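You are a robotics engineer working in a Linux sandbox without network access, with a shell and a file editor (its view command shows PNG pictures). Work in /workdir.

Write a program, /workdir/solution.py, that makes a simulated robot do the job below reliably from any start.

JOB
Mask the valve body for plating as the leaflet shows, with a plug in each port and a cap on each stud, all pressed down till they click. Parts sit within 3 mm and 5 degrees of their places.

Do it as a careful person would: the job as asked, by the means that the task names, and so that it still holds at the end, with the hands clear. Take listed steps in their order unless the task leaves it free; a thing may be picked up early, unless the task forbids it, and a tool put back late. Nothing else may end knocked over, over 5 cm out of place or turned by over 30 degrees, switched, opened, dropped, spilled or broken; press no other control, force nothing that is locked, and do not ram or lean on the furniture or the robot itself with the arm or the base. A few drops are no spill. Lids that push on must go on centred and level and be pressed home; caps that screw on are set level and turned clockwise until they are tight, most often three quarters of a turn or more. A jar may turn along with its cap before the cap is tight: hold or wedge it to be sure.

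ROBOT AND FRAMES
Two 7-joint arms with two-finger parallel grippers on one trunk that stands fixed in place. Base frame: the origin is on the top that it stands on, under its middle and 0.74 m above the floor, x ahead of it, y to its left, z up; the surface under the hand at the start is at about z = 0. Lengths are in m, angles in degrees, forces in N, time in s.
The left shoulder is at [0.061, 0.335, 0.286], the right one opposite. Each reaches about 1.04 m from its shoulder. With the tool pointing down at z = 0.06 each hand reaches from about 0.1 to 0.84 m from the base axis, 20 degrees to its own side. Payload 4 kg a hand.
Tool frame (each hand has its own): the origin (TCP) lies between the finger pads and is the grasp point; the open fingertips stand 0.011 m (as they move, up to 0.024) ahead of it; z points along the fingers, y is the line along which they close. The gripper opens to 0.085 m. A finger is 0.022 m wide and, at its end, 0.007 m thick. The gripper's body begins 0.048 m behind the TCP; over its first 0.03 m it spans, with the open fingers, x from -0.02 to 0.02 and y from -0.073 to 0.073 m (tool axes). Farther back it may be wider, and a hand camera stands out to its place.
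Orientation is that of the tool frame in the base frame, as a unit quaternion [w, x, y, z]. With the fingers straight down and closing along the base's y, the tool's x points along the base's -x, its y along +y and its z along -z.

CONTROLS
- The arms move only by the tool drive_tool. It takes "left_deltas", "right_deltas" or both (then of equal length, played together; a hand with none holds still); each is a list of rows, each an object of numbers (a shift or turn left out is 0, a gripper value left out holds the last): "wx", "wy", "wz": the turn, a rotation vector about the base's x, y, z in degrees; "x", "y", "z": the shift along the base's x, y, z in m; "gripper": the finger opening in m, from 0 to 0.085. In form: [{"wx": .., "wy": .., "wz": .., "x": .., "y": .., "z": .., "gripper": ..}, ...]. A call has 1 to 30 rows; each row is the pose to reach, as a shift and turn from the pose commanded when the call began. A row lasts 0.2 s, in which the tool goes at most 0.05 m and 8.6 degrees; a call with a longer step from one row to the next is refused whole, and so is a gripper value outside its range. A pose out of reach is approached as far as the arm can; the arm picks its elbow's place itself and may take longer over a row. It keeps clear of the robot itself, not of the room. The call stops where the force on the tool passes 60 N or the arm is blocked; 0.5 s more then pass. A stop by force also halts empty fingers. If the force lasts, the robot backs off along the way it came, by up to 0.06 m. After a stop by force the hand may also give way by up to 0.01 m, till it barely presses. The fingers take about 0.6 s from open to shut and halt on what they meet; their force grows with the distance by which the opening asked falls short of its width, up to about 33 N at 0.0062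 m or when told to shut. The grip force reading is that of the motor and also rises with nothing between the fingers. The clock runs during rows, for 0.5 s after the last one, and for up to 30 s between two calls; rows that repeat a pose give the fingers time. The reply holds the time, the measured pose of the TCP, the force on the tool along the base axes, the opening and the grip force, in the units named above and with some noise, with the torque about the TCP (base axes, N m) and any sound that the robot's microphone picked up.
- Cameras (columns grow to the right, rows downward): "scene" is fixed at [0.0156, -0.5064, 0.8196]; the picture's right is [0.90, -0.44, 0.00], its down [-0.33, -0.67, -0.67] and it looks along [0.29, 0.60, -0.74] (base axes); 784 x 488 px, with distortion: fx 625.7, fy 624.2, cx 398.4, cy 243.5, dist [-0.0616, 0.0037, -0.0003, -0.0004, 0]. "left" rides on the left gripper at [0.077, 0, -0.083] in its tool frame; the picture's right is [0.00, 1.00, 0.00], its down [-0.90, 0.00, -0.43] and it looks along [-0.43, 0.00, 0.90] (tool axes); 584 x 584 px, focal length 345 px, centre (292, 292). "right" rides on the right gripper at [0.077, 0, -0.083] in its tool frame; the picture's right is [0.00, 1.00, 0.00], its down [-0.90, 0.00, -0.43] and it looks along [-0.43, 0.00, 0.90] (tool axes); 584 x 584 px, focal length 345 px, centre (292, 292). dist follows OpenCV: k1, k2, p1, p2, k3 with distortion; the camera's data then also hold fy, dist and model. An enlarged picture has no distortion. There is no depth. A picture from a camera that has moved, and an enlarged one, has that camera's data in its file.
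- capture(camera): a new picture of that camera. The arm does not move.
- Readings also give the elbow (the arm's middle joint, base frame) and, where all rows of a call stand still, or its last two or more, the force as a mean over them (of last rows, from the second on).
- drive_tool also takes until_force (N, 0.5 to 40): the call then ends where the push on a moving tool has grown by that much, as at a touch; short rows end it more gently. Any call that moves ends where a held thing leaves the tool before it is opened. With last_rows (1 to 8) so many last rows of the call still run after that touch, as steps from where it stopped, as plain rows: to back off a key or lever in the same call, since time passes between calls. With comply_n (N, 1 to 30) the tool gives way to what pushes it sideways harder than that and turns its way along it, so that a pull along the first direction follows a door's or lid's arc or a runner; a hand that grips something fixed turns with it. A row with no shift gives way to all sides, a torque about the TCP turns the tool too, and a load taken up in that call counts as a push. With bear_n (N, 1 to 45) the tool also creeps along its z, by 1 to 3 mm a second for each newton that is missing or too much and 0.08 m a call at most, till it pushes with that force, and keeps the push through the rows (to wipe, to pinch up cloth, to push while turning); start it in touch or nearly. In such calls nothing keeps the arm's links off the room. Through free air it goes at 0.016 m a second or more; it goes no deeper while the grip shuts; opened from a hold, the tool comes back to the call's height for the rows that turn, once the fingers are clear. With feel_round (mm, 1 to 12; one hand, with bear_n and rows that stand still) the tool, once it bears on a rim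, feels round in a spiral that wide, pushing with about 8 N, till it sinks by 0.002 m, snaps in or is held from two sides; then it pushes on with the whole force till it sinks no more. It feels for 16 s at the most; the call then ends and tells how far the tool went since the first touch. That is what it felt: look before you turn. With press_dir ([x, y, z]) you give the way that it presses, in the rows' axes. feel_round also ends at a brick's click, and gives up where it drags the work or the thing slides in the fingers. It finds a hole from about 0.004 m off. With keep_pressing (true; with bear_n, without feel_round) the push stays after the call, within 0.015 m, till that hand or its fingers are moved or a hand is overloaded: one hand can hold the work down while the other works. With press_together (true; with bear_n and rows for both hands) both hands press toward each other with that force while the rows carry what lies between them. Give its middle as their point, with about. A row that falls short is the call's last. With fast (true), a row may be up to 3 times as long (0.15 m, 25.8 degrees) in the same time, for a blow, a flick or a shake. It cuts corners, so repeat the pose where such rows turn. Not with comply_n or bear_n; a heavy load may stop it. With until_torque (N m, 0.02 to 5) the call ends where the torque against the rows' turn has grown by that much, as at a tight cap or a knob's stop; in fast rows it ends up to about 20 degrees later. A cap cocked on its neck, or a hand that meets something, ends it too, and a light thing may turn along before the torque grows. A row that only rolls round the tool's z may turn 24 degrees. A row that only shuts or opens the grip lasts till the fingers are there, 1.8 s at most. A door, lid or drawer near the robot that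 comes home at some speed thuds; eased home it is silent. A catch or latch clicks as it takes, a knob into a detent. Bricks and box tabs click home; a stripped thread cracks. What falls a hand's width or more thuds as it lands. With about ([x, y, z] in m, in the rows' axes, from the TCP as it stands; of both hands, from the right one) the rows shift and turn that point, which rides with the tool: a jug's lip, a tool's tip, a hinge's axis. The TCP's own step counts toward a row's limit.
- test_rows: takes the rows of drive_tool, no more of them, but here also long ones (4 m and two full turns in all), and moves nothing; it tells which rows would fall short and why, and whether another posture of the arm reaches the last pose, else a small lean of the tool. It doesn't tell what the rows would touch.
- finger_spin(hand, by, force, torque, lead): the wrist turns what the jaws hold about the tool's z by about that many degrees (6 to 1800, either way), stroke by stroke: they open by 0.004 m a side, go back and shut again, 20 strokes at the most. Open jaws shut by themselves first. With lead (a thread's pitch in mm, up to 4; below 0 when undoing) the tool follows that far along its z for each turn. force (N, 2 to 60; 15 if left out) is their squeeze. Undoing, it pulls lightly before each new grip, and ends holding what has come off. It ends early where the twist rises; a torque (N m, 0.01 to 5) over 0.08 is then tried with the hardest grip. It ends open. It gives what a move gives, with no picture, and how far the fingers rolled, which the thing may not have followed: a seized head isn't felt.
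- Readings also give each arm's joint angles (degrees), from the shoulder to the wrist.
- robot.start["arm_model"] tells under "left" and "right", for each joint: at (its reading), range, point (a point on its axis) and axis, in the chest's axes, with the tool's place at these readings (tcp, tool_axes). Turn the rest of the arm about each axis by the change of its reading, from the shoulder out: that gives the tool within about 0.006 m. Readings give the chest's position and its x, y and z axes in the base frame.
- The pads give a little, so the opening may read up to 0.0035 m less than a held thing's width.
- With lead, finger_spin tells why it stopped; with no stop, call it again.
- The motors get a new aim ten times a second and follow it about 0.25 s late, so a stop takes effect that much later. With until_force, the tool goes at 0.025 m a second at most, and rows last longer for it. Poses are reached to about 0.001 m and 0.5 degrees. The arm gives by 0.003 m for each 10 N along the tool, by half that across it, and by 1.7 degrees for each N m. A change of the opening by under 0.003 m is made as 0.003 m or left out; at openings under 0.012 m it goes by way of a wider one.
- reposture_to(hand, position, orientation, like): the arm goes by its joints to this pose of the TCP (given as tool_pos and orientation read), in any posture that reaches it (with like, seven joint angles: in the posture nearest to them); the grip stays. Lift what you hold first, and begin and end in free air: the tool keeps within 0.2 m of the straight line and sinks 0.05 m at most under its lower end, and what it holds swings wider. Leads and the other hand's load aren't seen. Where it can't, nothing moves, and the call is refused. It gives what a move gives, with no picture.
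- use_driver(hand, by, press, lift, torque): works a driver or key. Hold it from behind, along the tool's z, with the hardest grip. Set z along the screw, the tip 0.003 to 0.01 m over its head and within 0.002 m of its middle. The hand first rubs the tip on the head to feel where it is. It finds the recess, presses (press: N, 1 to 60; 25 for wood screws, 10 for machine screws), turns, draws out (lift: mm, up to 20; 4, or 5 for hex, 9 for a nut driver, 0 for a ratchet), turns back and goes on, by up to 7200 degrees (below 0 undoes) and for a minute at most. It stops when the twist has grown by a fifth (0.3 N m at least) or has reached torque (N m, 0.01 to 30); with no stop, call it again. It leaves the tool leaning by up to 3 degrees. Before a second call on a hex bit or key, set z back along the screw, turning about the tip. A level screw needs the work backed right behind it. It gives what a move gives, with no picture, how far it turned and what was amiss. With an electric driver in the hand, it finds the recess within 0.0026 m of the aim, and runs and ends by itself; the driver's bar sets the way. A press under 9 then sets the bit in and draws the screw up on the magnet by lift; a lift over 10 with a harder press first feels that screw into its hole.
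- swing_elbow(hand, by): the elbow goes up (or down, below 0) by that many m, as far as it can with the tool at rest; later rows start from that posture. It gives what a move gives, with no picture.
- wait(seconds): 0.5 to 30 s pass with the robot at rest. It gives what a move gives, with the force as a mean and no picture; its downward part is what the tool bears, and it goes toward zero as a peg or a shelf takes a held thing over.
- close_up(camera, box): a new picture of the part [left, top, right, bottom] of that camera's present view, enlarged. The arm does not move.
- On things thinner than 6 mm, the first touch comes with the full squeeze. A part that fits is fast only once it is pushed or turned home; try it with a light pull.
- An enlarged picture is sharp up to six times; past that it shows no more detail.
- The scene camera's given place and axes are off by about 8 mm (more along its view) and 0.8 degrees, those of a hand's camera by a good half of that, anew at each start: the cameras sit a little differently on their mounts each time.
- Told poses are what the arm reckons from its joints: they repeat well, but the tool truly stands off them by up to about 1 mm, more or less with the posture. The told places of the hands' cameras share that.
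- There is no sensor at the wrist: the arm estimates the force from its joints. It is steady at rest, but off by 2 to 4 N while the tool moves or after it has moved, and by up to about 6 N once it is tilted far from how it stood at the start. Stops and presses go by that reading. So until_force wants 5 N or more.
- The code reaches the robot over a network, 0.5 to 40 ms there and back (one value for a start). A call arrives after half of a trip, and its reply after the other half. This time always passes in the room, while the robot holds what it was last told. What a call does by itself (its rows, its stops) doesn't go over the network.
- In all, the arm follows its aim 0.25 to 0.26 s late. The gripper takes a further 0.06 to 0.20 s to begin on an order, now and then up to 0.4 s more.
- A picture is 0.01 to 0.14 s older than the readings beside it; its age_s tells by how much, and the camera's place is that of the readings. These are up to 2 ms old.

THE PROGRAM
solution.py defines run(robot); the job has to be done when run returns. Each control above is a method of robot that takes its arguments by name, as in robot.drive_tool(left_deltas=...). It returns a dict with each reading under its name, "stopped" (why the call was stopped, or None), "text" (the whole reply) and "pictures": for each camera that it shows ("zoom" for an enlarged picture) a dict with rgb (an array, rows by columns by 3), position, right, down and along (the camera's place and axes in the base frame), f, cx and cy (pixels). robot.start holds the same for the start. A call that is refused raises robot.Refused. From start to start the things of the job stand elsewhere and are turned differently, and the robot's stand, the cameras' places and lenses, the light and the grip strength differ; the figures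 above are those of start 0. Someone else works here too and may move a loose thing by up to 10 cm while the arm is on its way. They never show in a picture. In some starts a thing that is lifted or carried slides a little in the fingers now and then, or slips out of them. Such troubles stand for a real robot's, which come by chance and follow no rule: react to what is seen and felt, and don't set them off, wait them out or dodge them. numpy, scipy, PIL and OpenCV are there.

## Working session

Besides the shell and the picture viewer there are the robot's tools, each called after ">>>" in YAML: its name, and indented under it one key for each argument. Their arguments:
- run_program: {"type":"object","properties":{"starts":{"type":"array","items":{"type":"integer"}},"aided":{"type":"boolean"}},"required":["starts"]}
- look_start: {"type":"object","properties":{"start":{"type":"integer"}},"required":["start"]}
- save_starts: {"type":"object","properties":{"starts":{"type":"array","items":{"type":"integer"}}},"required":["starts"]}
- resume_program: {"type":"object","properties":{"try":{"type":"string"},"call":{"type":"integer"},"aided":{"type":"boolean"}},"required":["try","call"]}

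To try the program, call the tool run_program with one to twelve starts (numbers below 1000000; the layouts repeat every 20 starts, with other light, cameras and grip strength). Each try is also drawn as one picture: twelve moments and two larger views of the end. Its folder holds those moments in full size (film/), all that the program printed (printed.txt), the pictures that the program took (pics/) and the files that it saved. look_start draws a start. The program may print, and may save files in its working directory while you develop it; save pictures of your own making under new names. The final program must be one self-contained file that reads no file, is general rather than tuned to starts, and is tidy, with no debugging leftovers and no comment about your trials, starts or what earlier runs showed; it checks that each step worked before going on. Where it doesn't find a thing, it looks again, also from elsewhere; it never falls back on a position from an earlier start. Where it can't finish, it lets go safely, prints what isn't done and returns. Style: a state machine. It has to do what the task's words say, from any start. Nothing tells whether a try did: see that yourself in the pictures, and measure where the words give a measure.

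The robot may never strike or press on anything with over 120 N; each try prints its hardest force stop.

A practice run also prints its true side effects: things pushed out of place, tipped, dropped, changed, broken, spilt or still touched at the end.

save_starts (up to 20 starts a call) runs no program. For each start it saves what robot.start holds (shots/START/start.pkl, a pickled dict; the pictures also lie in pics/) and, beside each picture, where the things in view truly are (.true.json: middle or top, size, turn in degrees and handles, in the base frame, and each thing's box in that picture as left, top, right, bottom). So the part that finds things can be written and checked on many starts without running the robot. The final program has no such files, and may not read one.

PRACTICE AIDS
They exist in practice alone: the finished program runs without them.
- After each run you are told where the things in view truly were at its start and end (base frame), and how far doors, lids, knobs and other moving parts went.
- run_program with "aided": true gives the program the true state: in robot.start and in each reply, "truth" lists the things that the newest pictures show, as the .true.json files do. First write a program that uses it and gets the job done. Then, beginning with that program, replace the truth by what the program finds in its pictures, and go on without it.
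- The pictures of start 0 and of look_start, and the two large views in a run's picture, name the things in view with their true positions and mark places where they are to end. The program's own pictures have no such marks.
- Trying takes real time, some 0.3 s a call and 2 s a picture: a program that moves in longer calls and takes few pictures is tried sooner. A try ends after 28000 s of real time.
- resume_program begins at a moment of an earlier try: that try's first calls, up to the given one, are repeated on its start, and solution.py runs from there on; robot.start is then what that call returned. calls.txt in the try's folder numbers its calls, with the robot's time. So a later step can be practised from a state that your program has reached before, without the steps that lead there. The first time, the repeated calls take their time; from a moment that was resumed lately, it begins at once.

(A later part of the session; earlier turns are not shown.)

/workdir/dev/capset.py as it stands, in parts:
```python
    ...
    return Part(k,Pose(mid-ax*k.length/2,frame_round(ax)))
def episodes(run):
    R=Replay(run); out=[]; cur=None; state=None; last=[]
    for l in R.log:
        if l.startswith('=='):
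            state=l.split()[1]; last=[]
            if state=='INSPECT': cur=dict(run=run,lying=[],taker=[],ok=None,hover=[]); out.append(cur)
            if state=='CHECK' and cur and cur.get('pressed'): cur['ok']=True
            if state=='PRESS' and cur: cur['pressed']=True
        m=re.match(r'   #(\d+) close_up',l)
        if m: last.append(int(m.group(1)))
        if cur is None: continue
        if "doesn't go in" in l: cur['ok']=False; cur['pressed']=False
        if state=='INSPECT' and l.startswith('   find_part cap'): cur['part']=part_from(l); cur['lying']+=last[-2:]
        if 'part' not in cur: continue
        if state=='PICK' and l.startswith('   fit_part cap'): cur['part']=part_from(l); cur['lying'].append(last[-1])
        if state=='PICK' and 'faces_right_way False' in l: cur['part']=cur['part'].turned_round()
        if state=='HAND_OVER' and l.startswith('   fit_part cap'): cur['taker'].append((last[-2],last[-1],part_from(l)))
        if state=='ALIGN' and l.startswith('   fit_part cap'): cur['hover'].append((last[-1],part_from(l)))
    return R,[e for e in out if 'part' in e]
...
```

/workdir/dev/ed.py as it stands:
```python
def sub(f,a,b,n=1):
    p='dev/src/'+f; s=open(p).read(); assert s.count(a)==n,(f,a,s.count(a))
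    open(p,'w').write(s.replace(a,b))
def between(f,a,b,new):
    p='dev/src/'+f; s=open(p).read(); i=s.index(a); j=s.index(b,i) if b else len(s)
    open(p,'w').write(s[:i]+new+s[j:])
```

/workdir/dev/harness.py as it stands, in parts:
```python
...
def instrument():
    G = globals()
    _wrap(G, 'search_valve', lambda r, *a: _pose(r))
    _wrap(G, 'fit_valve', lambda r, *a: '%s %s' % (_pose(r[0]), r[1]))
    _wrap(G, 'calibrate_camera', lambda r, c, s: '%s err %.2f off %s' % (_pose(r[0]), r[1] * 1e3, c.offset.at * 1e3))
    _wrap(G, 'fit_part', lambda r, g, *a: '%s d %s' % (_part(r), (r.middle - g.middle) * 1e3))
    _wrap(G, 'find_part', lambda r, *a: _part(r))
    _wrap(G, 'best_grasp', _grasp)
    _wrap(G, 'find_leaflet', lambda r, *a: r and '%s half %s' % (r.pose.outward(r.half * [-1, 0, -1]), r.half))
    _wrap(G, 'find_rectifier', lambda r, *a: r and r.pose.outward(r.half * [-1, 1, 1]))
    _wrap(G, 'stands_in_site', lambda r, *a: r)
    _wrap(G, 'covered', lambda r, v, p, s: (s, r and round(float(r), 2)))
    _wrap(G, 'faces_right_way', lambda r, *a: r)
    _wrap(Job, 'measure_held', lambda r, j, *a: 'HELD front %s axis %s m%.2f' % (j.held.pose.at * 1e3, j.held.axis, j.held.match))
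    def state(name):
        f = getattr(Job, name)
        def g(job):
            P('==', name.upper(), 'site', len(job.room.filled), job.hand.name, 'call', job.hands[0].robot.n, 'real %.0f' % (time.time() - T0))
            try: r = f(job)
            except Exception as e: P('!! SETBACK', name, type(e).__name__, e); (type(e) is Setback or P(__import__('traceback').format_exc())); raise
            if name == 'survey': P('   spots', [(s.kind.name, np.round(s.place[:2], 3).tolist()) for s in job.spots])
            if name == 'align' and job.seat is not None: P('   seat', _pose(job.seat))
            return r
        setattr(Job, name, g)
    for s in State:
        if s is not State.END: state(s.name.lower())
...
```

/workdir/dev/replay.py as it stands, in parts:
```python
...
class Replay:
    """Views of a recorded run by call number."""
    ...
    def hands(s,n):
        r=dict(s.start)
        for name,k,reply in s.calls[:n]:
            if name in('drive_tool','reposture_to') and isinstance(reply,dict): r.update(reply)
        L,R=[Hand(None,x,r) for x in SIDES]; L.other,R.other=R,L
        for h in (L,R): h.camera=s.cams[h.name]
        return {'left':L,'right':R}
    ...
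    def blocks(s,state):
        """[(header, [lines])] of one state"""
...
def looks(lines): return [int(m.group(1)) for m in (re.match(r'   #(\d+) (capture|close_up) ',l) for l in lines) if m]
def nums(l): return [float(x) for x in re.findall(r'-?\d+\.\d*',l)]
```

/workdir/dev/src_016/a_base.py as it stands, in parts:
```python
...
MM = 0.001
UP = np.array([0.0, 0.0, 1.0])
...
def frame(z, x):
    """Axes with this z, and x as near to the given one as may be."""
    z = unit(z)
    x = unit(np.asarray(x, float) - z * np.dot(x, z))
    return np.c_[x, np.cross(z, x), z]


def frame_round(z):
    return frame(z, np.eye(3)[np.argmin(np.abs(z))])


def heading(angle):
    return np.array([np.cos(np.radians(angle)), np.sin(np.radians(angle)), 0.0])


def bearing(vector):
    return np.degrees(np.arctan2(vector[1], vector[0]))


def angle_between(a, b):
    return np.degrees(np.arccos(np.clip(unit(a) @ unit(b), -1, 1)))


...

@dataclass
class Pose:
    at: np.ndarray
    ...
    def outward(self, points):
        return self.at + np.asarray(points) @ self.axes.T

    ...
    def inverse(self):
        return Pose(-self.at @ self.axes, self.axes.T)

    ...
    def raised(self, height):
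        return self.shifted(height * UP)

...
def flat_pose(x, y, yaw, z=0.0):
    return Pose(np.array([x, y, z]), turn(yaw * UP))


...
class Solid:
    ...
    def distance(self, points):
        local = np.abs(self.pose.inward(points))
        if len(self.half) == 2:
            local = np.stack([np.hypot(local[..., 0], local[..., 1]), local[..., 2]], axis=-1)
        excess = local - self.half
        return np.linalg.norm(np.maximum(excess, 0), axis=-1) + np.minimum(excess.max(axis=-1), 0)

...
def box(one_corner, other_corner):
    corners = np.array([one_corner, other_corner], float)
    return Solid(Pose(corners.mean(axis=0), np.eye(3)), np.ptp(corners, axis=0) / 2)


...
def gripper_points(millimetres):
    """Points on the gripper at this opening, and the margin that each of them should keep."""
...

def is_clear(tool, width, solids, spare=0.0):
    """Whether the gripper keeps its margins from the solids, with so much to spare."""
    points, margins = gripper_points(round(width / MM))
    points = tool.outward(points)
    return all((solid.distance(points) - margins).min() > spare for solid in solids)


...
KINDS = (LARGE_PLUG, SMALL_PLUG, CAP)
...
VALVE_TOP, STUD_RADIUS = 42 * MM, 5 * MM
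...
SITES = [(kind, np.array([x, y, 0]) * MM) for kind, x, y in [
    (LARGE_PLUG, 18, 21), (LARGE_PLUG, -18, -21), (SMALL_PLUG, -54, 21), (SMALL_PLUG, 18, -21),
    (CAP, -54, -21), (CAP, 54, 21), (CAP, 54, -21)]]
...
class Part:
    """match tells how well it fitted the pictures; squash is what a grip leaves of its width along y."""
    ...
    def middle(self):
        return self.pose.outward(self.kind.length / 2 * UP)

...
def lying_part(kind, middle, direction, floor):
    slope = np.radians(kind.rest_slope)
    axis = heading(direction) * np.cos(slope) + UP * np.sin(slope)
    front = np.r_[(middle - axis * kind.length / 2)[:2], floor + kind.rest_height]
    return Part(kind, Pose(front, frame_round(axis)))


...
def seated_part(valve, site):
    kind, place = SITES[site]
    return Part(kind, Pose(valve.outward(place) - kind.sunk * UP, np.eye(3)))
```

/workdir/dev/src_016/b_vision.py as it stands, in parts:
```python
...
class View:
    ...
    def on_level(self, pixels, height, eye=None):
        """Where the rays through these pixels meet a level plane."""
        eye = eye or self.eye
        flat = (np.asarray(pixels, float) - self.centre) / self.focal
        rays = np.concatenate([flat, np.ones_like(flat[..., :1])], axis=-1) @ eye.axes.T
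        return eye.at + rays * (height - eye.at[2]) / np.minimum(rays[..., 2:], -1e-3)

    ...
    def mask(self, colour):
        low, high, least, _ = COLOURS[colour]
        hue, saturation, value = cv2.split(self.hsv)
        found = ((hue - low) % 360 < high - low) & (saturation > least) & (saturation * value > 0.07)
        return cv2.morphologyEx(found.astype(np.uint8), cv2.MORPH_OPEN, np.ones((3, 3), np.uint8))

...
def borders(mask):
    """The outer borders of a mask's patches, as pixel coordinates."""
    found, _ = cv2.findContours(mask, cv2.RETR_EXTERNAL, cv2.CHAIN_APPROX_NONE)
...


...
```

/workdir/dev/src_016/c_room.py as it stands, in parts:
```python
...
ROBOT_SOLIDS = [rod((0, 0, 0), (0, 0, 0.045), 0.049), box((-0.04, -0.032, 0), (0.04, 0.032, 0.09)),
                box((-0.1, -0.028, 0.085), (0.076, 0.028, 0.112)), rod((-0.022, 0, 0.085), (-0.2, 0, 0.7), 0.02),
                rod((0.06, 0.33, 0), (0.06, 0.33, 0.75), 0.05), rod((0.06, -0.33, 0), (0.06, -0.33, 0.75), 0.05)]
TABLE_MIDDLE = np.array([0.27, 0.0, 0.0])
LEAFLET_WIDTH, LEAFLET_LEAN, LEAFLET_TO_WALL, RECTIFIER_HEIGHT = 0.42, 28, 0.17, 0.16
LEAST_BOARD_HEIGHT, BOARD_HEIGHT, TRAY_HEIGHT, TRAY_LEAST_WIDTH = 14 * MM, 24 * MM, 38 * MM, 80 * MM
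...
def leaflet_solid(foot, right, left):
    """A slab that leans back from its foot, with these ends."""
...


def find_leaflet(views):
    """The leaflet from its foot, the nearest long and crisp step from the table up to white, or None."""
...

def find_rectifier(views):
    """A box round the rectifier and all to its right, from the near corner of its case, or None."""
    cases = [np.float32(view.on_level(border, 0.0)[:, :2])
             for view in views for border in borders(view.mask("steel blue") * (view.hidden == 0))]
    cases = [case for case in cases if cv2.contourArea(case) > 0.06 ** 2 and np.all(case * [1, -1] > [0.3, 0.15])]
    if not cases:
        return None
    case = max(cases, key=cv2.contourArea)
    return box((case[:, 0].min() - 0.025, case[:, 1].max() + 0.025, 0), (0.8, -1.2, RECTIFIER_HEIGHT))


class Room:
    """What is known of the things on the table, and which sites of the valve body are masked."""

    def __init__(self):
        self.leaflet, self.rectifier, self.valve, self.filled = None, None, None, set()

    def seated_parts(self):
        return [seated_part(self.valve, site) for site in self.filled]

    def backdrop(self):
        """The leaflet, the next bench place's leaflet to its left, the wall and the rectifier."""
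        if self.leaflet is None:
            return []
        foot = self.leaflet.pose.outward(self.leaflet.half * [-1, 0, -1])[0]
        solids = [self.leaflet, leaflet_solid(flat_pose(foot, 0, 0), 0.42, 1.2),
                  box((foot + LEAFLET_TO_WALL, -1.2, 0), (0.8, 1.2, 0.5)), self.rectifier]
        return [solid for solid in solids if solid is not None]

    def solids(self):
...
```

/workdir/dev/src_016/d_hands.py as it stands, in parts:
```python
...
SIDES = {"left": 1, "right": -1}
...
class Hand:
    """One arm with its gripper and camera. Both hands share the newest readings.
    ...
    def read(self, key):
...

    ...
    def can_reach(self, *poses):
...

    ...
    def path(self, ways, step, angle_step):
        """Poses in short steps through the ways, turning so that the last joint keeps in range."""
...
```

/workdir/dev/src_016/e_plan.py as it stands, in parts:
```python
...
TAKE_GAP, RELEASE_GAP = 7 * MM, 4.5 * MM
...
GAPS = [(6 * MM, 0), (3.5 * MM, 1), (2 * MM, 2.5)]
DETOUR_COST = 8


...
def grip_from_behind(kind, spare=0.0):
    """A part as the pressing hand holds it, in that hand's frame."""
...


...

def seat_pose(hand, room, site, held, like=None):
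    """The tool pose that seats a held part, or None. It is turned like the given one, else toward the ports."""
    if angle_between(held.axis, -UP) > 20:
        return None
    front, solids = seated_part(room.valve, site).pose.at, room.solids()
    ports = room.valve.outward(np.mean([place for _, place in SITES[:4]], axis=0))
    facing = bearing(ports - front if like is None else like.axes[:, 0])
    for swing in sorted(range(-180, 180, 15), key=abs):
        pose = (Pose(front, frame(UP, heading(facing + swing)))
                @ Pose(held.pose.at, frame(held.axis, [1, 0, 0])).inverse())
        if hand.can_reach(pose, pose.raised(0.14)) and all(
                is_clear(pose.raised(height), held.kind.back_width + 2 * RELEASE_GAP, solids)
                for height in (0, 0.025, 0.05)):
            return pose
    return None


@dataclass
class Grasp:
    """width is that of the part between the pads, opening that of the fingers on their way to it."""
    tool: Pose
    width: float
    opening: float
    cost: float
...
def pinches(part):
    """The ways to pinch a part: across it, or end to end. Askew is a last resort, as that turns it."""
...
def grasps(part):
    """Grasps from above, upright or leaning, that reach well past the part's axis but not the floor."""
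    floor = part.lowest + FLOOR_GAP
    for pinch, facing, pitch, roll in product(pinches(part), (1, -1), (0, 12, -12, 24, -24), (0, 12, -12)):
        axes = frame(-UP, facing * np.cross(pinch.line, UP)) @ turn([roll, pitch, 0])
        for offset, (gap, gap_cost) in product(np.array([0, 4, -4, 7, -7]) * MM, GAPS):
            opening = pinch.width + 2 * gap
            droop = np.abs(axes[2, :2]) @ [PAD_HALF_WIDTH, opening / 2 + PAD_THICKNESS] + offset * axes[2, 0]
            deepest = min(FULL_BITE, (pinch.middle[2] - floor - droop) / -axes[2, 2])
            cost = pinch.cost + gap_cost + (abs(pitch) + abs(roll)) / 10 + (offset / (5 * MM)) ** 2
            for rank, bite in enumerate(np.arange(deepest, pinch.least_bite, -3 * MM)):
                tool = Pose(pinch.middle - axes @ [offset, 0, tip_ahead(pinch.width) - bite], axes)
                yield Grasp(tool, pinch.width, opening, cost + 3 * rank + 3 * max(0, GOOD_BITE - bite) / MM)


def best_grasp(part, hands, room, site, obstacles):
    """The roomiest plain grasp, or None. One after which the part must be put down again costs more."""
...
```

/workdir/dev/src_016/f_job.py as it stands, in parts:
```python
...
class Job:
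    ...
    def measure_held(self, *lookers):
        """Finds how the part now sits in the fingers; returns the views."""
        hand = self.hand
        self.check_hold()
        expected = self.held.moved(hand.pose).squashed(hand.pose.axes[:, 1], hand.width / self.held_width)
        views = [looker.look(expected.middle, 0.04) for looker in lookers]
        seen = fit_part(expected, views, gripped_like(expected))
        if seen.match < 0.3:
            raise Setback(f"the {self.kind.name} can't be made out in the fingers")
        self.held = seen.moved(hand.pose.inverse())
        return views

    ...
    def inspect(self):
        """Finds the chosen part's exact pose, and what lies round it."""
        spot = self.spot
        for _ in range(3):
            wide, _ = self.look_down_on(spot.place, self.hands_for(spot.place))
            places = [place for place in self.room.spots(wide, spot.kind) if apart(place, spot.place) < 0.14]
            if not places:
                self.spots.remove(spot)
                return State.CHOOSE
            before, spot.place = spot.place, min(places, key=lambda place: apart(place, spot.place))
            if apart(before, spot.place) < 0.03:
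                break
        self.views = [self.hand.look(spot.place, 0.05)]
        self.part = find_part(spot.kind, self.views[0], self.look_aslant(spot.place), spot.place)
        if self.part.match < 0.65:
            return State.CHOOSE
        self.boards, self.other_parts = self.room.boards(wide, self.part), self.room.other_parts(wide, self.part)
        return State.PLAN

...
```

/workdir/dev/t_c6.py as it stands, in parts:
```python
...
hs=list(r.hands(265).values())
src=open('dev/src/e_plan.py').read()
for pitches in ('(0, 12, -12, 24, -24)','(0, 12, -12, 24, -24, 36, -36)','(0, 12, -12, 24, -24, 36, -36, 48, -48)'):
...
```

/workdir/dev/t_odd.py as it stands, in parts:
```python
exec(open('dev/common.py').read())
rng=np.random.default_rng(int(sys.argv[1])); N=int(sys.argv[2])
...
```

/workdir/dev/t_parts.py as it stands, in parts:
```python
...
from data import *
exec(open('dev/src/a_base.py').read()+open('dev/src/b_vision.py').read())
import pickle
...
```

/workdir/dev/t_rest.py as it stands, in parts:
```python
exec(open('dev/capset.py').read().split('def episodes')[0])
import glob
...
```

View /tmp/m.png

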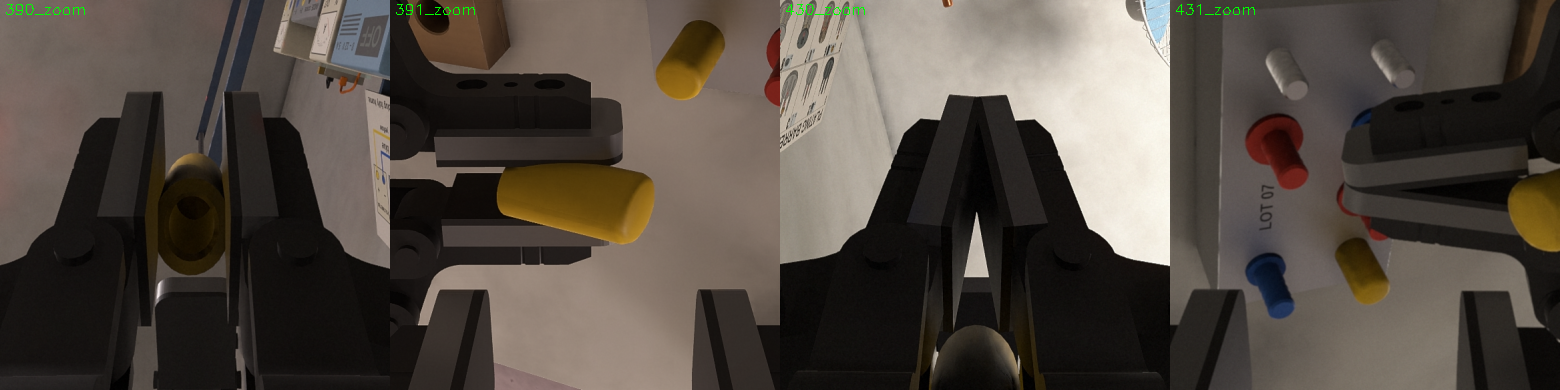

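```bash
cd /workdir; grep -n "measure_held" runs/01[13456]_*/log.txt | awk '{for(i=1;i<=NF;i++) if ($i ~ /^m[01]\./) print $i, $0}' | sort | head -32 | cut -c1-130; grep "measure_held" runs/01[13456]_*/log.txt | wc -l; grep -B1 "be made out in" runs/01[13456]_*/log.txt | grep fit_part | cut -c1-150
```

```text
m0.31 runs/016_start56/log.txt:559:   measure_held HELD front [ 1.86 -0.68 19.41] axis [-1.    0.   -0.06] m0.31 (0.1s)
m0.43 runs/016_start57/log.txt:421:   measure_held HELD front [ 0.93  1.44 50.9 ] axis [-0.08 -0.   -1.  ] m0.43 (0.1s)
m0.46 runs/016_start41/log.txt:372:   measure_held HELD front [-0.69 -0.32 46.68] axis [ 0.02 -0.   -1.  ] m0.46 (0.0s)
m0.48 runs/011_start25/log.txt:485:   measure_held HELD front [ 0.88  0.5  39.82] axis [-0.08 -0.01 -1.  ] m0.48 (0.1s)
m0.49 runs/016_start50/log.txt:369:   measure_held HELD front [-0.29 -0.59 49.56] axis [-0.07  0.02 -1.  ] m0.49 (0.1s)
m0.50 runs/011_start25/log.txt:403:   measure_held HELD front [ 0.31  1.85 38.38] axis [-0.01  0.   -1.  ] m0.50 (0.1s)
m0.52 runs/014_start3/log.txt:1089:   measure_held HELD front [ 1.23  0.24 44.38] axis [-0.01  0.   -1.  ] m0.52 (0.1s)
m0.52 runs/014_start4/log.txt:1092:   measure_held HELD front [ 0.21 -0.31 28.41] axis [ 0.02 -0.   -1.  ] m0.52 (0.0s)
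m0.52 runs/016_start57/log.txt:151:   measure_held HELD front [ 1.85  0.53 50.3 ] axis [-0.    0.02 -1.  ] m0.52 (0.1s)
m0.53 runs/011_start37/log.txt:573:   measure_held HELD front [-0.63 -0.39 39.99] axis [-0.01 -0.01 -1.  ] m0.53 (0.0s)
m0.53 runs/014_start17/log.txt:1021:   measure_held HELD front [-0.16 -0.   38.95] axis [-0.01  0.01 -1.  ] m0.53 (0.0s)
m0.53 runs/014_start3/log.txt:995:   measure_held HELD front [ 0.51 -0.17 38.  ] axis [-0.02 -0.   -1.  ] m0.53 (0.0s)
m0.53 runs/014_start5/log.txt:798:   measure_held HELD front [ 1.45 -0.72 39.93] axis [-0.08  0.   -1.  ] m0.53 (0.1s)
m0.54 runs/011_start39/log.txt:442:   measure_held HELD front [-0.37  0.24 51.09] axis [-0.01  0.01 -1.  ] m0.54 (0.1s)
m0.54 runs/014_start3/log.txt:909:   measure_held HELD front [-1.21 -0.3  40.3 ] axis [ 0.02 -0.   -1.  ] m0.54 (0.0s)
m0.55 runs/011_start24/log.txt:543:   measure_held HELD front [ 0.27 -0.11 39.56] axis [-0.01  0.   -1.  ] m0.55 (0.0s)
m0.55 runs/011_start39/log.txt:522:   measure_held HELD front [-2.1   0.75 39.59] axis [ 0.    0.01 -1.  ] m0.55 (0.1s)
m0.55 runs/016_start57/log.txt:1081:   measure_held HELD front [ 2.14 -1.22 40.61] axis [-0.02  0.   -1.  ] m0.55 (0.1s)
m0.56 runs/016_start57/log.txt:1093:   measure_held HELD front [-0.23  1.02 39.92] axis [ 0.02  0.03 -1.  ] m0.56 (0.0s)
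m0.56 runs/016_start57/log.txt:1162:   measure_held HELD front [-0.63  1.76 41.79] axis [ 0.01  0.01 -1.  ] m0.56 (0.1s)
m0.57 runs/014_start3/log.txt:603:   measure_held HELD front [-2.28 -1.72 19.16] axis [-0.95  0.    0.32] m0.57 (0.1s)
m0.57 runs/016_start57/log.txt:332:   measure_held HELD front [12.05 -0.16 15.97] axis [-0.99  0.    0.11] m0.57 (0.1s)
m0.57 runs/016_start57/log.txt:588:   measure_held HELD front [ 0.27  1.14 40.65] axis [-0.    0.01 -1.  ] m0.57 (0.1s)
m0.57 runs/016_start57/log.txt:937:   measure_held HELD front [ 1.8   1.33 41.79] axis [-0.01  0.   -1.  ] m0.57 (0.1s)
m0.58 runs/011_start25/log.txt:117:   measure_held HELD front [ 0.52  1.79 49.8 ] axis [-0.04 -0.02 -1.  ] m0.58 (0.1s)
m0.58 runs/011_start39/log.txt:129:   measure_held HELD front [-0.11  0.06 48.59] axis [ 0.01 -0.   -1.  ] m0.58 (0.1s)
m0.58 runs/013_start15/log.txt:982:   measure_held HELD front [ 0.5   0.46 39.62] axis [-0.05 -0.01 -1.  ] m0.58 (0.1s)
m0.58 runs/014_start5/log.txt:136:   measure_held HELD front [-0.37  0.92 51.45] axis [ 0.02 -0.01 -1.  ] m0.58 (0.1s)
m0.58 runs/015_start16/log.txt:383:   measure_held HELD front [ 0.24 -0.33 49.04] axis [-0.02  0.   -1.  ] m0.58 (0.1s)
m0.58 runs/016_start46/log.txt:600:   measure_held HELD front [-0.47 -0.07 41.39] axis [ 0.02  0.01 -1.  ] m0.58 (0.0s)
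m0.58 runs/016_start57/log.txt:1009:   measure_held HELD front [ 2.96  1.53 41.9 ] axis [-0.01  0.01 -1.  ] m0.58 (0.1s)
m0.59 runs/011_start25/log.txt:108:   measure_held HELD front [ 4.33  0.25 13.49] axis [-0.97 -0.02  0.22] m0.59 (0.1s)
1084
runs/016_start52/log.txt-   fit_part cap m0.00 mid [300.68 -38.07 182.81] axis [0.23 0.41 0.88] low 166.9 d [0. 0. 0.] (0.0s)
runs/016_start57/log.txt-   fit_part cap m0.00 mid [301.07 -39.54 183.62] axis [0.24 0.4  0.88] low 167.7 d [0. 0. 0.] (0.0s)
```

```bash
cd /workdir && for r in runs/011_* runs/016_*; do echo "${r:5} press $(grep -c '^== PRESS' $r/log.txt) feel $(grep -c feel_round $r/log.txt) tamp $(grep -c '^== TAMP' $r/log.txt) put $(grep -c '^== PUT_DOWN' $r/log.txt) none $(grep -c 'best_grasp None' $r/log.txt) replan $(grep -c 'faces_right_way False' $r/log.txt) maxcost $(grep 'best_grasp.*cost' $r/log.txt | awk '{print $4}' | sort -n | tail -1) minfind $(grep find_part $r/log.txt | grep -o ' m[01]\.[0-9]*' | sort | head -2 | tr -d '\n')"; done; grep -h -B1 -A3 feel_round runs/016_start41/log.txt runs/016_start57/log.txt runs/016_start50/log.txt | cut -c1-210 | head -20
```

```text
011_start22 press 7 feel 2 tamp 0 put 1 none 0 replan 1 maxcost 8.0 minfind  m0.93 m0.94
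011_start23 press 7 feel 2 tamp 0 put 0 none 0 replan 2 maxcost 9.7 minfind  m0.80 m0.82
011_start24 press 7 feel 2 tamp 0 put 1 none 0 replan 4 maxcost 9.5 minfind  m0.91 m0.94
011_start25 press 7 feel 2 tamp 0 put 0 none 0 replan 0 maxcost 3.9 minfind  m0.67 m0.93
011_start26 press 7 feel 2 tamp 0 put 1 none 0 replan 2 maxcost 11.4 minfind  m0.95 m0.96
011_start27 press 7 feel 3 tamp 0 put 0 none 0 replan 3 maxcost 3.0 minfind  m0.81 m0.81
011_start28 press 7 feel 1 tamp 0 put 3 none 0 replan 1 maxcost 10.2 minfind  m0.66 m0.81
011_start29 press 7 feel 2 tamp 0 put 5 none 4 replan 4 maxcost 13.6 minfind  m0.94 m0.95
011_start33 press 7 feel 0 tamp 0 put 1 none 0 replan 0 maxcost 11.2 minfind  m0.67 m0.87
011_start37 press 7 feel 1 tamp 0 put 1 none 0 replan 0 maxcost 8.2 minfind  m0.31 m0.97
011_start38 press 7 feel 1 tamp 0 put 4 none 0 replan 1 maxcost 14.5 minfind  m0.90 m0.96
011_start39 press 7 feel 2 tamp 0 put 2 none 0 replan 1 maxcost 12.4 minfind  m0.64 m0.92
016_start40 press 7 feel 1 tamp 0 put 0 none 0 replan 0 maxcost 1.8 minfind  m0.95 m0.98
016_start41 press 7 feel 2 tamp 0 put 1 none 0 replan 0 maxcost 12.8 minfind  m0.95 m0.96
016_start42 press 7 feel 2 tamp 0 put 2 none 0 replan 1 maxcost 19.3 minfind  m0.31 m0.88
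016_start46 press 7 feel 2 tamp 0 put 2 none 0 replan 0 maxcost 12.3 minfind  m0.42 m0.95
016_start50 press 7 feel 2 tamp 0 put 1 none 0 replan 2 maxcost 10.0 minfind  m0.45 m0.94
016_start51 press 7 feel 1 tamp 0 put 1 none 0 replan 1 maxcost 10.7 minfind  m0.93 m0.93
016_start52 press 7 feel 2 tamp 0 put 3 none 0 replan 0 maxcost 9.1 minfind  m0.96 m0.96
016_start53 press 5 feel 1 tamp 0 put 11 none 0 replan 0 maxcost 11.7 minfind  m0.96 m0.98
016_start54 press 7 feel 1 tamp 0 put 2 none 0 replan 0 maxcost 11.5 minfind  m0.94 m0.96
016_start55 press 3 feel 0 tamp 0 put 0 none 15 replan 0 maxcost 1.8 minfind  m0.93 m0.94
016_start56 press 7 feel 1 tamp 0 put 5 none 0 replan 5 maxcost 14.5 minfind  m0.77 m0.82
016_start57 press 5 feel 1 tamp 0 put 10 none 0 replan 1 maxcost 8.6 minfind  m0.94 m0.96
   #299 drive r t528 [238.4  44.1 104.5] F [1.1, 2.6, 2.3] w13.9 {'until_force': 8} stopped in row 8 (right hand): the force on the tool changed by as much as   q 
   #300 drive r t536 [238.8  44.7  66.2] F [0.8, 3.2, 2.4] w16.8 {'bear_n': 32, 'feel_round': 4} stopped in row 8 (right hand): it sank and bears again, or is held from two ['the right tool went since the first
   #301 drive r t538 [238.8  44.7  66.2] F [-2.6, -3.9, 30.6] w16.8 {'bear_n': 32}   q 
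   #302 drive r t540 [238.8  44.6  66.1] F [0.2, 1.5, 2.2] w25.5    q 
   #304 drive r t542 [239.   43.9 197.1] F [-0.5, 1.0, 0.3] w25.5    q 
--
   #408 drive r t730 [239.9 -64.  103.7] F [0.1, 1.6, 0.4] w16.8 {'until_force': 8} stopped in row 8 (right hand): the force on the tool changed by as much as   q 
   #409 drive r t739 [239.4 -64.   83.2] F [0.0, 2.3, 0.8] w16.8 {'bear_n': 32, 'feel_round': 4} stopped in row 8 (right hand): it sank and bears again, or is held from two ['the right tool went since the first
   #410 drive r t741 [239.8 -62.7  72.6] F [0.0, -1.8, 23.5] w16.8 {'bear_n': 32}   q 
   #411 drive r t742 [239.8 -62.7  72.5] F [1.6, 0.6, -0.1] w25.5    q 
   #413 drive r t744 [239.3 -64.6 200.6] F [2.2, 1.7, 0.9] w25.5    q 
--
   #326 drive l t587 [ 284.5 -273.8  104.5] F [-1.5, -0.1, 1.9] w13.4 {'until_force': 8} stopped in row 8 (left hand): the force on the tool changed by as much as w  q 
   #327 drive l t592 [ 283.6 -272.6   66.8] F [-0.8, -0.3, 2.1] w16.6 {'bear_n': 32, 'feel_round': 4} stopped in row 8 (left hand): it sank and bears again, or is held from two  ['the left tool went since the f
   #328 drive l t594 [ 283.6 -272.6   66.8] F [-5.6, 13.7, 31.6] w16.6 {'bear_n': 32}   q 
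   #329 drive l t596 [ 283.5 -272.6   66.7] F [-1.4, 0.7, 1.5] w25.6    q 
   #331 drive l t598 [ 283.8 -272.4  190. ] F [-1.4, -0.4, -1.1] w25.6    q 
--
   #286 drive r t510 [270.8  63.  103.9] F [0.8, 0.7, 1.3] w14.1 {'until_force': 8} stopped in row 9 (right hand): the force on the tool changed by as much as   q 
   #287 drive r t520 [269.9  62.7  66.6] F [-0.4, 1.6, -3.4] w16.8 {'bear_n': 32, 'feel_round': 4} stopped in row 8 (right hand): it sank and bears again, or is held from two ['the right tool went since the fir
```

```bash
cd /workdir && grep "find_part" runs/01[13456]_*/log.txt | awk '{for(i=1;i<=NF;i++) if ($i ~ /^m[01]\./) print $i, $0}' | sort | sed 's|runs/||; s|/log.txt: *find_part||; s| (.*||' | awk '{k=$2 substr($0,index($0,"mid"),9); if (!(k in s)) print; s[k]=1}' | head -44 | cut -c1-120
```

```text
m0.29 014_start17 large plug m0.29 mid [ 319.14 -413.03   12.28] axis [-0.02 -0.99  0.14] low 0.0
m0.30 015_start17 large plug m0.30 mid [ 319.67 -412.57   12.38] axis [-0.02 -0.99  0.16] low 0.0
m0.31 011_start37 large plug m0.31 mid [ 318.81 -412.23   11.89] axis [-0.03 -1.    0.06] low 0.0
m0.31 016_start42 large plug m0.31 mid [ 321.08 -515.08   11.34] axis [-0.03 -1.   -0.04] low 0.0
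m0.34 015_start7 large plug m0.34 mid [ 370.26 -512.66   10.37] axis [-0.09  0.97 -0.23] low 0.0
m0.42 016_start46 cap m0.42 mid [ 202.31 -528.23   12.5 ] axis [ 0.05 -0.95  0.32] low 0.0
m0.45 016_start50 cap m0.45 mid [ 251.01 -526.97    8.78] axis [0.02 1.   0.02] low 0.0
m0.64 011_start39 small plug m0.64 mid [323.98 136.31   8.47] axis [-0.05  0.99 -0.13] low 0.0
m0.66 011_start28 large plug m0.66 mid [193.72 136.2   10.34] axis [ 0.63 -0.74 -0.24] low 0.0
m0.67 011_start25 large plug m0.67 mid [345.97  -8.64  10.4 ] axis [-0.41 -0.88 -0.23] low 0.0
m0.67 011_start33 large plug m0.67 mid [286.63  57.28  10.33] axis [-0.18 -0.95 -0.24] low 0.0
m0.68 015_start16 cap m0.68 mid [253.59 -76.44  14.01] axis [ 0.  0. -1.] low 0.0
m0.72 015_start16 cap m0.72 mid [254.61 -75.44  14.01] axis [-0.  0. -1.] low 0.0
m0.77 013_start16 cap m0.77 mid [178.6  -30.77  14.2 ] axis [-0.03  0.01 -1.  ] low 0.0
m0.77 016_start56 cap m0.77 mid [186.64  10.79  14.  ] axis [ 0. -0. -1.] low 0.0
m0.78 014_start17 cap m0.78 mid [384.51 -82.45  14.  ] axis [-0. -0. -1.] low 0.0
m0.80 011_start23 large plug m0.80 mid [92.96 94.28 10.4 ] axis [-0.96  0.19 -0.23] low 0.0
m0.81 011_start27 cap m0.81 mid [ 197.35 -147.36    8.6 ] axis [ 0.97 -0.24  0.01] low 0.0
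m0.81 011_start27 large plug m0.81 mid [ 426.1  -310.8    10.35] axis [ 0.8  -0.56 -0.24] low 0.0
m0.81 011_start28 large plug m0.81 mid [180.87 -59.54  10.37] axis [-0.3   0.93 -0.23] low 0.0
m0.81 014_start4 cap m0.81 mid [381.79 -32.99  11.49] axis [-0.91  0.29 -0.28] low 0.0
m0.82 011_start23 large plug m0.82 mid [357.82 -97.27  10.4 ] axis [ 0.92  0.31 -0.23] low 0.0
m0.82 016_start56 cap m0.82 mid [159.56   2.68  14.01] axis [-0. -0. -1.] low 0.0
m0.83 014_start9 cap m0.83 mid [236.53  17.49  14.01] axis [0. 0. 1.] low -0.0
m0.86 011_start23 cap m0.86 mid [301.22   9.31   8.79] axis [-0.28  0.96  0.02] low 0.0
m0.86 014_start16 large plug m0.86 mid [289.99 -16.27  54.84] axis [-0.32 -0.6   0.73] low 35.7
m0.86 015_start2 large plug m0.86 mid [ 248.12 -132.15   50.64] axis [ 0.55 -0.8  -0.24] low 40.3
m0.87 011_start23 cap m0.87 mid [ 209.71 -271.7     8.51] axis [-0.81 -0.59 -0.  ] low 0.0
m0.87 011_start33 small plug m0.87 mid [245.28 244.95   9.51] axis [ 0.68 -0.7  -0.19] low 0.0
m0.87 014_start3 cap m0.87 mid [ 134.91 -118.32   53.16] axis [ 0. -0.  1.] low 39.1
m0.87 014_start4 cap m0.87 mid [188.73 -45.68   8.74] axis [-0.99 -0.17  0.02] low 0.0
m0.87 015_start9 large plug m0.87 mid [251.46  96.65  54.98] axis [-0.45  0.47  0.76] low 35.4
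m0.88 011_start23 small plug m0.88 mid [160.53  74.51   9.33] axis [ 0.11 -0.98 -0.18] low 0.0
m0.88 016_start42 large plug m0.88 mid [264.49 -55.64  10.37] axis [ 0.94 -0.27 -0.23] low 0.0
m0.89 014_start5 small plug m0.89 mid [348.2   57.56   8.55] axis [-0.99  0.02 -0.11] low 0.0
m0.89 016_start42 large plug m0.89 mid [271.35 -54.93  10.91] axis [ 0.75  0.65 -0.13] low 0.0
m0.89 016_start56 cap m0.89 mid [211.42 -35.36  10.35] axis [ 0.66  0.73 -0.16] low 0.0
m0.89 016_start56 cap m0.89 mid [389.04 -32.4    9.45] axis [0.02 1.   0.07] low 0.0
m0.90 011_start38 cap m0.90 mid [201.77 -75.14   8.65] axis [ 0.98  0.21 -0.01] low 0.0
m0.90 013_start1 small plug m0.90 mid [247.56 -37.2   48.43] axis [-0.2  -0.97 -0.14] low 39.9
m0.90 013_start10 small plug m0.90 mid [188.24 151.56  21.03] axis [ 0.01  0.16 -0.99] low 0.0
m0.90 014_start16 large plug m0.90 mid [300.01 -11.44  48.62] axis [ 0.75 -0.66 -0.04] low 37.3
m0.91 011_start24 cap m0.91 mid [189.63 -46.     9.22] axis [-0.99 -0.16  0.05] low 0.0
m0.91 011_start28 small plug m0.91 mid [196.28  20.85   8.89] axis [-0.07 -0.98 -0.16] low 0.0
```

```bash
cd /workdir && python3 - <<'EOF'
import sys; sys.path.insert(0,'dev')
from ed import *
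sub('a_base.py','''def is_clear(tool, width, solids, spare=0.0):''','''def kept_margin(tool, width, solids):
    """The least share of its margin that a point of the gripper keeps from the solids."""
    points, margins = gripper_points(round(width / MM))
    points = tool.outward(points)
    return min((solid.distance(points) / margins).min() for solid in solids)


def is_clear(tool, width, solids, spare=0.0):''')
between('e_plan.py','def seat_pose(','@dataclass\nclass Grasp','''def seat_pose(hand, room, site, held, like=None):
    """The tool pose that seats a held part, or None.

    It is turned like the given one, else toward the ports, but swings away from that to keep its margins.
    """
    if angle_between(held.axis, -UP) > 20:
        return None
    front, solids = seated_part(room.valve, site).pose.at, room.solids()
    ports = room.valve.outward(np.mean([place for _, place in SITES[:4]], axis=0))
    facing = bearing(ports - front if like is None else like.axes[:, 0])
    opening, least_cost, best = held.kind.back_width + 2 * RELEASE_GAP, np.inf, None
    for swing in sorted(range(-180, 180, 4), key=abs):
        pose = (Pose(front, frame(UP, heading(facing + swing)))
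                @ Pose(held.pose.at, frame(held.axis, [1, 0, 0])).inverse())
        if abs(swing) < least_cost and hand.can_reach(pose, pose.raised(0.14)):
            kept = min(kept_margin(pose.raised(height), opening, solids) for height in (0, 0.025, 0.05))
            cost = abs(swing) + 400 * max(0, 1 - kept)
            if kept > LEAST_KEPT_MARGIN and cost < least_cost:
                least_cost, best = cost, pose
    return best


''')
sub('e_plan.py','DETOUR_COST = 8\n','DETOUR_COST, LEAST_KEPT_MARGIN = 8, 0.25\n')
sub('f_job.py','if self.part.match < 0.65:','if self.part.match < 0.58:')
sub('f_job.py','if seen.match < 0.3:','if seen.match < 0.35:')
between('c_room.py','def find_rectifier(','class Room:','''def find_rectifier(views):
    """Boxes round the rectifier's case and base and all to their right, from the case's near corner."""
    cases = [np.float32(view.on_level(border, 0.0)[:, :2])
             for view in views for border in borders(view.mask("steel blue") * (view.hidden == 0))]
    cases = [case for case in cases if cv2.contourArea(case) > 0.06 ** 2 and np.all(case * [1, -1] > [0.3, 0.15])]
    if not cases:
        return []
    case = max(cases, key=cv2.contourArea)
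    return [box((case[:, 0].min() - more, case[:, 1].max() + more, 0), (0.8, -1.2, height))
            for more, height in [(0.008, 0.16), (0.022, 0.015)]]


''')
sub('c_room.py','LEAFLET_WIDTH, LEAFLET_LEAN, LEAFLET_TO_WALL, RECTIFIER_HEIGHT = 0.42, 28, 0.17, 0.16','LEAFLET_WIDTH, LEAFLET_LEAN, LEAFLET_TO_WALL = 0.42, 28, 0.17')
sub('c_room.py','self.leaflet, self.rectifier, self.valve, self.filled = None, None, None, set()','self.leaflet, self.rectifier, self.valve, self.filled = None, [], None, set()')
sub('c_room.py','''        solids = [self.leaflet, leaflet_solid(flat_pose(foot, 0, 0), 0.42, 1.2),
                  box((foot + LEAFLET_TO_WALL, -1.2, 0), (0.8, 1.2, 0.5)), self.rectifier]
        return [solid for solid in solids if solid is not None]
''','''        return [self.leaflet, leaflet_solid(flat_pose(foot, 0, 0), 0.42, 1.2),
                box((foot + LEAFLET_TO_WALL, -1.2, 0), (0.8, 1.2, 0.5)), *self.rectifier]
''')
EOF
sed -i "s/r and r.pose.outward(r.half \* \[-1, 1, 1\]))/r and r[0].pose.outward(r[0].half * [-1, 1, 1]))/" dev/harness.py
cat > dev/t_map.py <<'EOF'
exec(open('dev/common.py').read())
src=open('dev/src/e_plan.py').read()
if len(sys.argv)>3: exec(src.replace('(0, 12, -12, 24, -24)',sys.argv[3]))
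rng=np.random.default_rng(int(sys.argv[1])); N=int(sys.argv[2])
L,R=[Hand(None,n,{}) for n in SIDES]; L.other,R.other=R,L
room=Room(); room.valve=flat_pose(0.24,-0.03,30,VALVE_TOP); room.leaflet=leaflet_solid(flat_pose(0.46,0,0),-.22+0.03,.22+0.03)
room.rectifier=[box((.44-m,-.37+m,0),(0.8,-1.2,h)) for m,h in [(0.008, 0.16), (0.022, 0.015)]]
true=ROBOT_SOLIDS+[leaflet_solid(flat_pose(0.46,0,0),-.18,.24)]+room.rectifier[1:]+room.solids()[-4:]
DETOUR_COST=0; seat_pose=lambda *a: None
bad=[];n=0;t=time.time()
while n<N:
    kind=KINDS[rng.integers(3)]; part=lying_part(kind,np.array([rng.uniform(-.03,.6),rng.uniform(-.55,.34),0]),rng.uniform(0,360),0)
    pts=np.vstack(part.pieces)
    if min(s.distance(pts).min() for s in true)<0 or room.leaflet.distance(part.middle+UP*0.03)<0 or (part.middle[0]>.46 and -.18<part.middle[1]<.24): continue
    n+=1
    g=best_grasp(part,[R,L],room,0,[])
    if g is None: bad.append((*np.round(part.middle[:2],2).tolist(),int(bearing(part.axis))%180))
print(len(bad),'/',N,'%.0fs'%(time.time()-t)); print(sorted(bad))
EOF
(python3 dev/t_map.py 0 400 > /tmp/a.txt & python3 dev/t_map.py 0 400 "(0,12,-12,24,-24,36,-36,48)" > /tmp/b.txt; wait); cat /tmp/a.txt /tmp/b.txt
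```

```text
24 / 400 145s
[(-0.02, -0.41, 105), (-0.02, -0.35, 74), (-0.01, -0.36, 78), (-0.0, -0.38, 32), (0.03, 0.26, 3), (0.04, -0.41, 127), (0.04, -0.4, 147), (0.05, 0.26, 145), (0.07, -0.02, 71), (0.08, -0.27, 167), (0.1, 0.28, 34), (0.12, -0.42, 90), (0.4, -0.41, 114), (0.5, -0.21, 117), (0.53, -0.22, 124), (0.53, 0.27, 27), (0.54, -0.33, 178), (0.55, -0.21, 176), (0.56, -0.23, 37), (0.56, -0.2, 59), (0.57, -0.23, 154), (0.57, 0.28, 151), (0.58, -0.31, 58), (0.58, -0.26, 34)]
14 / 400 114s
[(0.07, -0.02, 71), (0.1, 0.28, 34), (0.4, -0.41, 114), (0.5, -0.21, 117), (0.53, -0.22, 124), (0.53, 0.27, 27), (0.54, -0.33, 178), (0.55, -0.21, 176), (0.56, -0.23, 37), (0.56, -0.2, 59), (0.57, -0.23, 154), (0.57, 0.28, 151), (0.58, -0.31, 58), (0.58, -0.26, 34)]
```

```bash
cd /workdir && python3 - <<'EOF'
import sys; sys.path.insert(0,'dev')
from ed import *
sub('e_plan.py','''    for pinch, facing, pitch, roll in product(pinches(part), (1, -1), (0, 12, -12, 24, -24), (0, 12, -12)):
''','''    for pinch, facing, (pitch, pitch_cost), roll in product(pinches(part), (1, -1), PITCHES, (0, 12, -12)):
''')
sub('e_plan.py','cost = pinch.cost + gap_cost + (abs(pitch) + abs(roll)) / 10 + (offset / (5 * MM)) ** 2','cost = pinch.cost + gap_cost + pitch_cost + abs(roll) / 10 + (offset / (5 * MM)) ** 2')
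sub('e_plan.py','DETOUR_COST, LEAST','''# How far the hand may lean about its closing line, raising the camera, and what that adds to the cost.
PITCHES = [(0, 0), (12, 1.2), (-12, 1.2), (24, 2.4), (-24, 2.4), (36, 13), (-36, 13), (48, 18)]
DETOUR_COST, LEAST''')
EOF
cat > dev/t_seat.py <<'EOF'
exec(open('dev/capset.py').read().split('def episodes')[0])
import glob
runs={}
for run in sorted(glob.glob('runs/01[13456]_*')): runs[int(run.split('start')[1])%20]=run
rng=np.random.default_rng(0)
for lay in sorted(runs)[int(sys.argv[1])::2]:
    r=Replay(runs[lay]); room=Room(); views=[r.view(n) for n in looks(r.blocks('SURVEY')[0][1])]
    room.leaflet=find_leaflet(views); room.rectifier=find_rectifier(views)
    v=nums([l for l in r.log if l.startswith('VALVE')][0]); hs=list(r.hands(10).values()); out=[]; tmax=0
    for site in range(7):
        room.filled=set(range(site)); kind=SITES[site][0]; res=[]
        for h in hs:
            ks=[]
            for k in range(6):
                room.valve=flat_pose(v[0]*MM+rng.normal()*.0006,v[1]*MM+rng.normal()*.0006,v[3],VALVE_TOP)
                held=grip_from_behind(kind,rng.uniform(0,6)*MM); held=Part(kind,Pose(held.pose.at+rng.normal(size=3)*[.0015,.0008,0],frame_round(np.r_[rng.normal(size=2)*[.025,.01],-1])))
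                t=time.time(); p=seat_pose(h,room,site,held); tmax=max(tmax,time.time()-t)
                ks.append(0 if p is None else min(kept_margin(p.raised(z),kind.back_width+2*RELEASE_GAP,room.solids()) for z in (0,.025,.05)))
            res.append('%.1f'%min(1,min(ks)) if max(ks)>0 else '---')
        out.append('/'.join(res).replace('1.0','ok'))
    print(lay,'  '.join(out),'t%.1f'%tmax,flush=True)
EOF
(python3 dev/t_seat.py 0 > /tmp/a.txt & python3 dev/t_seat.py 1 > /tmp/b.txt; wait); cat /tmp/a.txt /tmp/b.txt | sort -n
```

```text
0 ok/ok  ok/ok  ok/ok  ok/ok  ok/0.0  ok/ok  ok/ok t0.0
1 ok/ok  ok/ok  ok/ok  ok/ok  ok/ok  ok/ok  ok/ok t0.0
2 ok/ok  ok/ok  ok/ok  ok/ok  ok/ok  ok/ok  ok/ok t0.0
3 ok/ok  ok/ok  ok/ok  ok/ok  ok/ok  ok/ok  ok/ok t0.0
4 ok/ok  ok/ok  ok/ok  ok/ok  ok/ok  ok/ok  ok/ok t0.0
5 ok/ok  ok/ok  ok/ok  ok/ok  ok/ok  ok/ok  ok/ok t0.0
6 ok/ok  ok/ok  ok/ok  ok/ok  ok/ok  ok/ok  ok/ok t0.0
7 ok/ok  ok/ok  ok/ok  ok/ok  ok/ok  ok/ok  ok/ok t0.0
8 ok/ok  ok/ok  ok/ok  ok/ok  ok/ok  ok/ok  ok/ok t0.0
9 ok/ok  ok/ok  ok/ok  ok/ok  ok/ok  ok/ok  ok/ok t0.0
10 ok/ok  ok/ok  ok/ok  ok/ok  ok/ok  ok/ok  ok/ok t0.0
11 ok/ok  ok/ok  ok/ok  ok/ok  ok/ok  ok/ok  ok/ok t0.0
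12 ok/ok  ok/ok  ok/ok  ok/ok  ok/ok  ok/ok  ok/ok t0.0
13 ok/ok  ok/ok  ok/ok  ok/ok  ok/ok  ok/ok  ok/ok t1.0
14 ok/ok  ok/ok  ok/ok  ok/ok  ok/ok  ok/ok  ok/ok t0.0
15 ok/ok  ok/ok  ok/ok  ok/ok  ok/ok  ok/ok  ok/ok t0.0
16 ok/ok  ok/ok  ok/ok  ok/ok  ok/ok  ok/ok  ok/ok t0.0
17 ok/---  ok/---  ok/0.0  ok/---  ok/ok  ok/---  ok/--- t0.3
18 ok/ok  ok/ok  ok/ok  ok/ok  ok/ok  ok/ok  ok/ok t0.0
19 ok/ok  ok/ok  ok/ok  ok/ok  ok/ok  ok/ok  ok/ok t0.0
```

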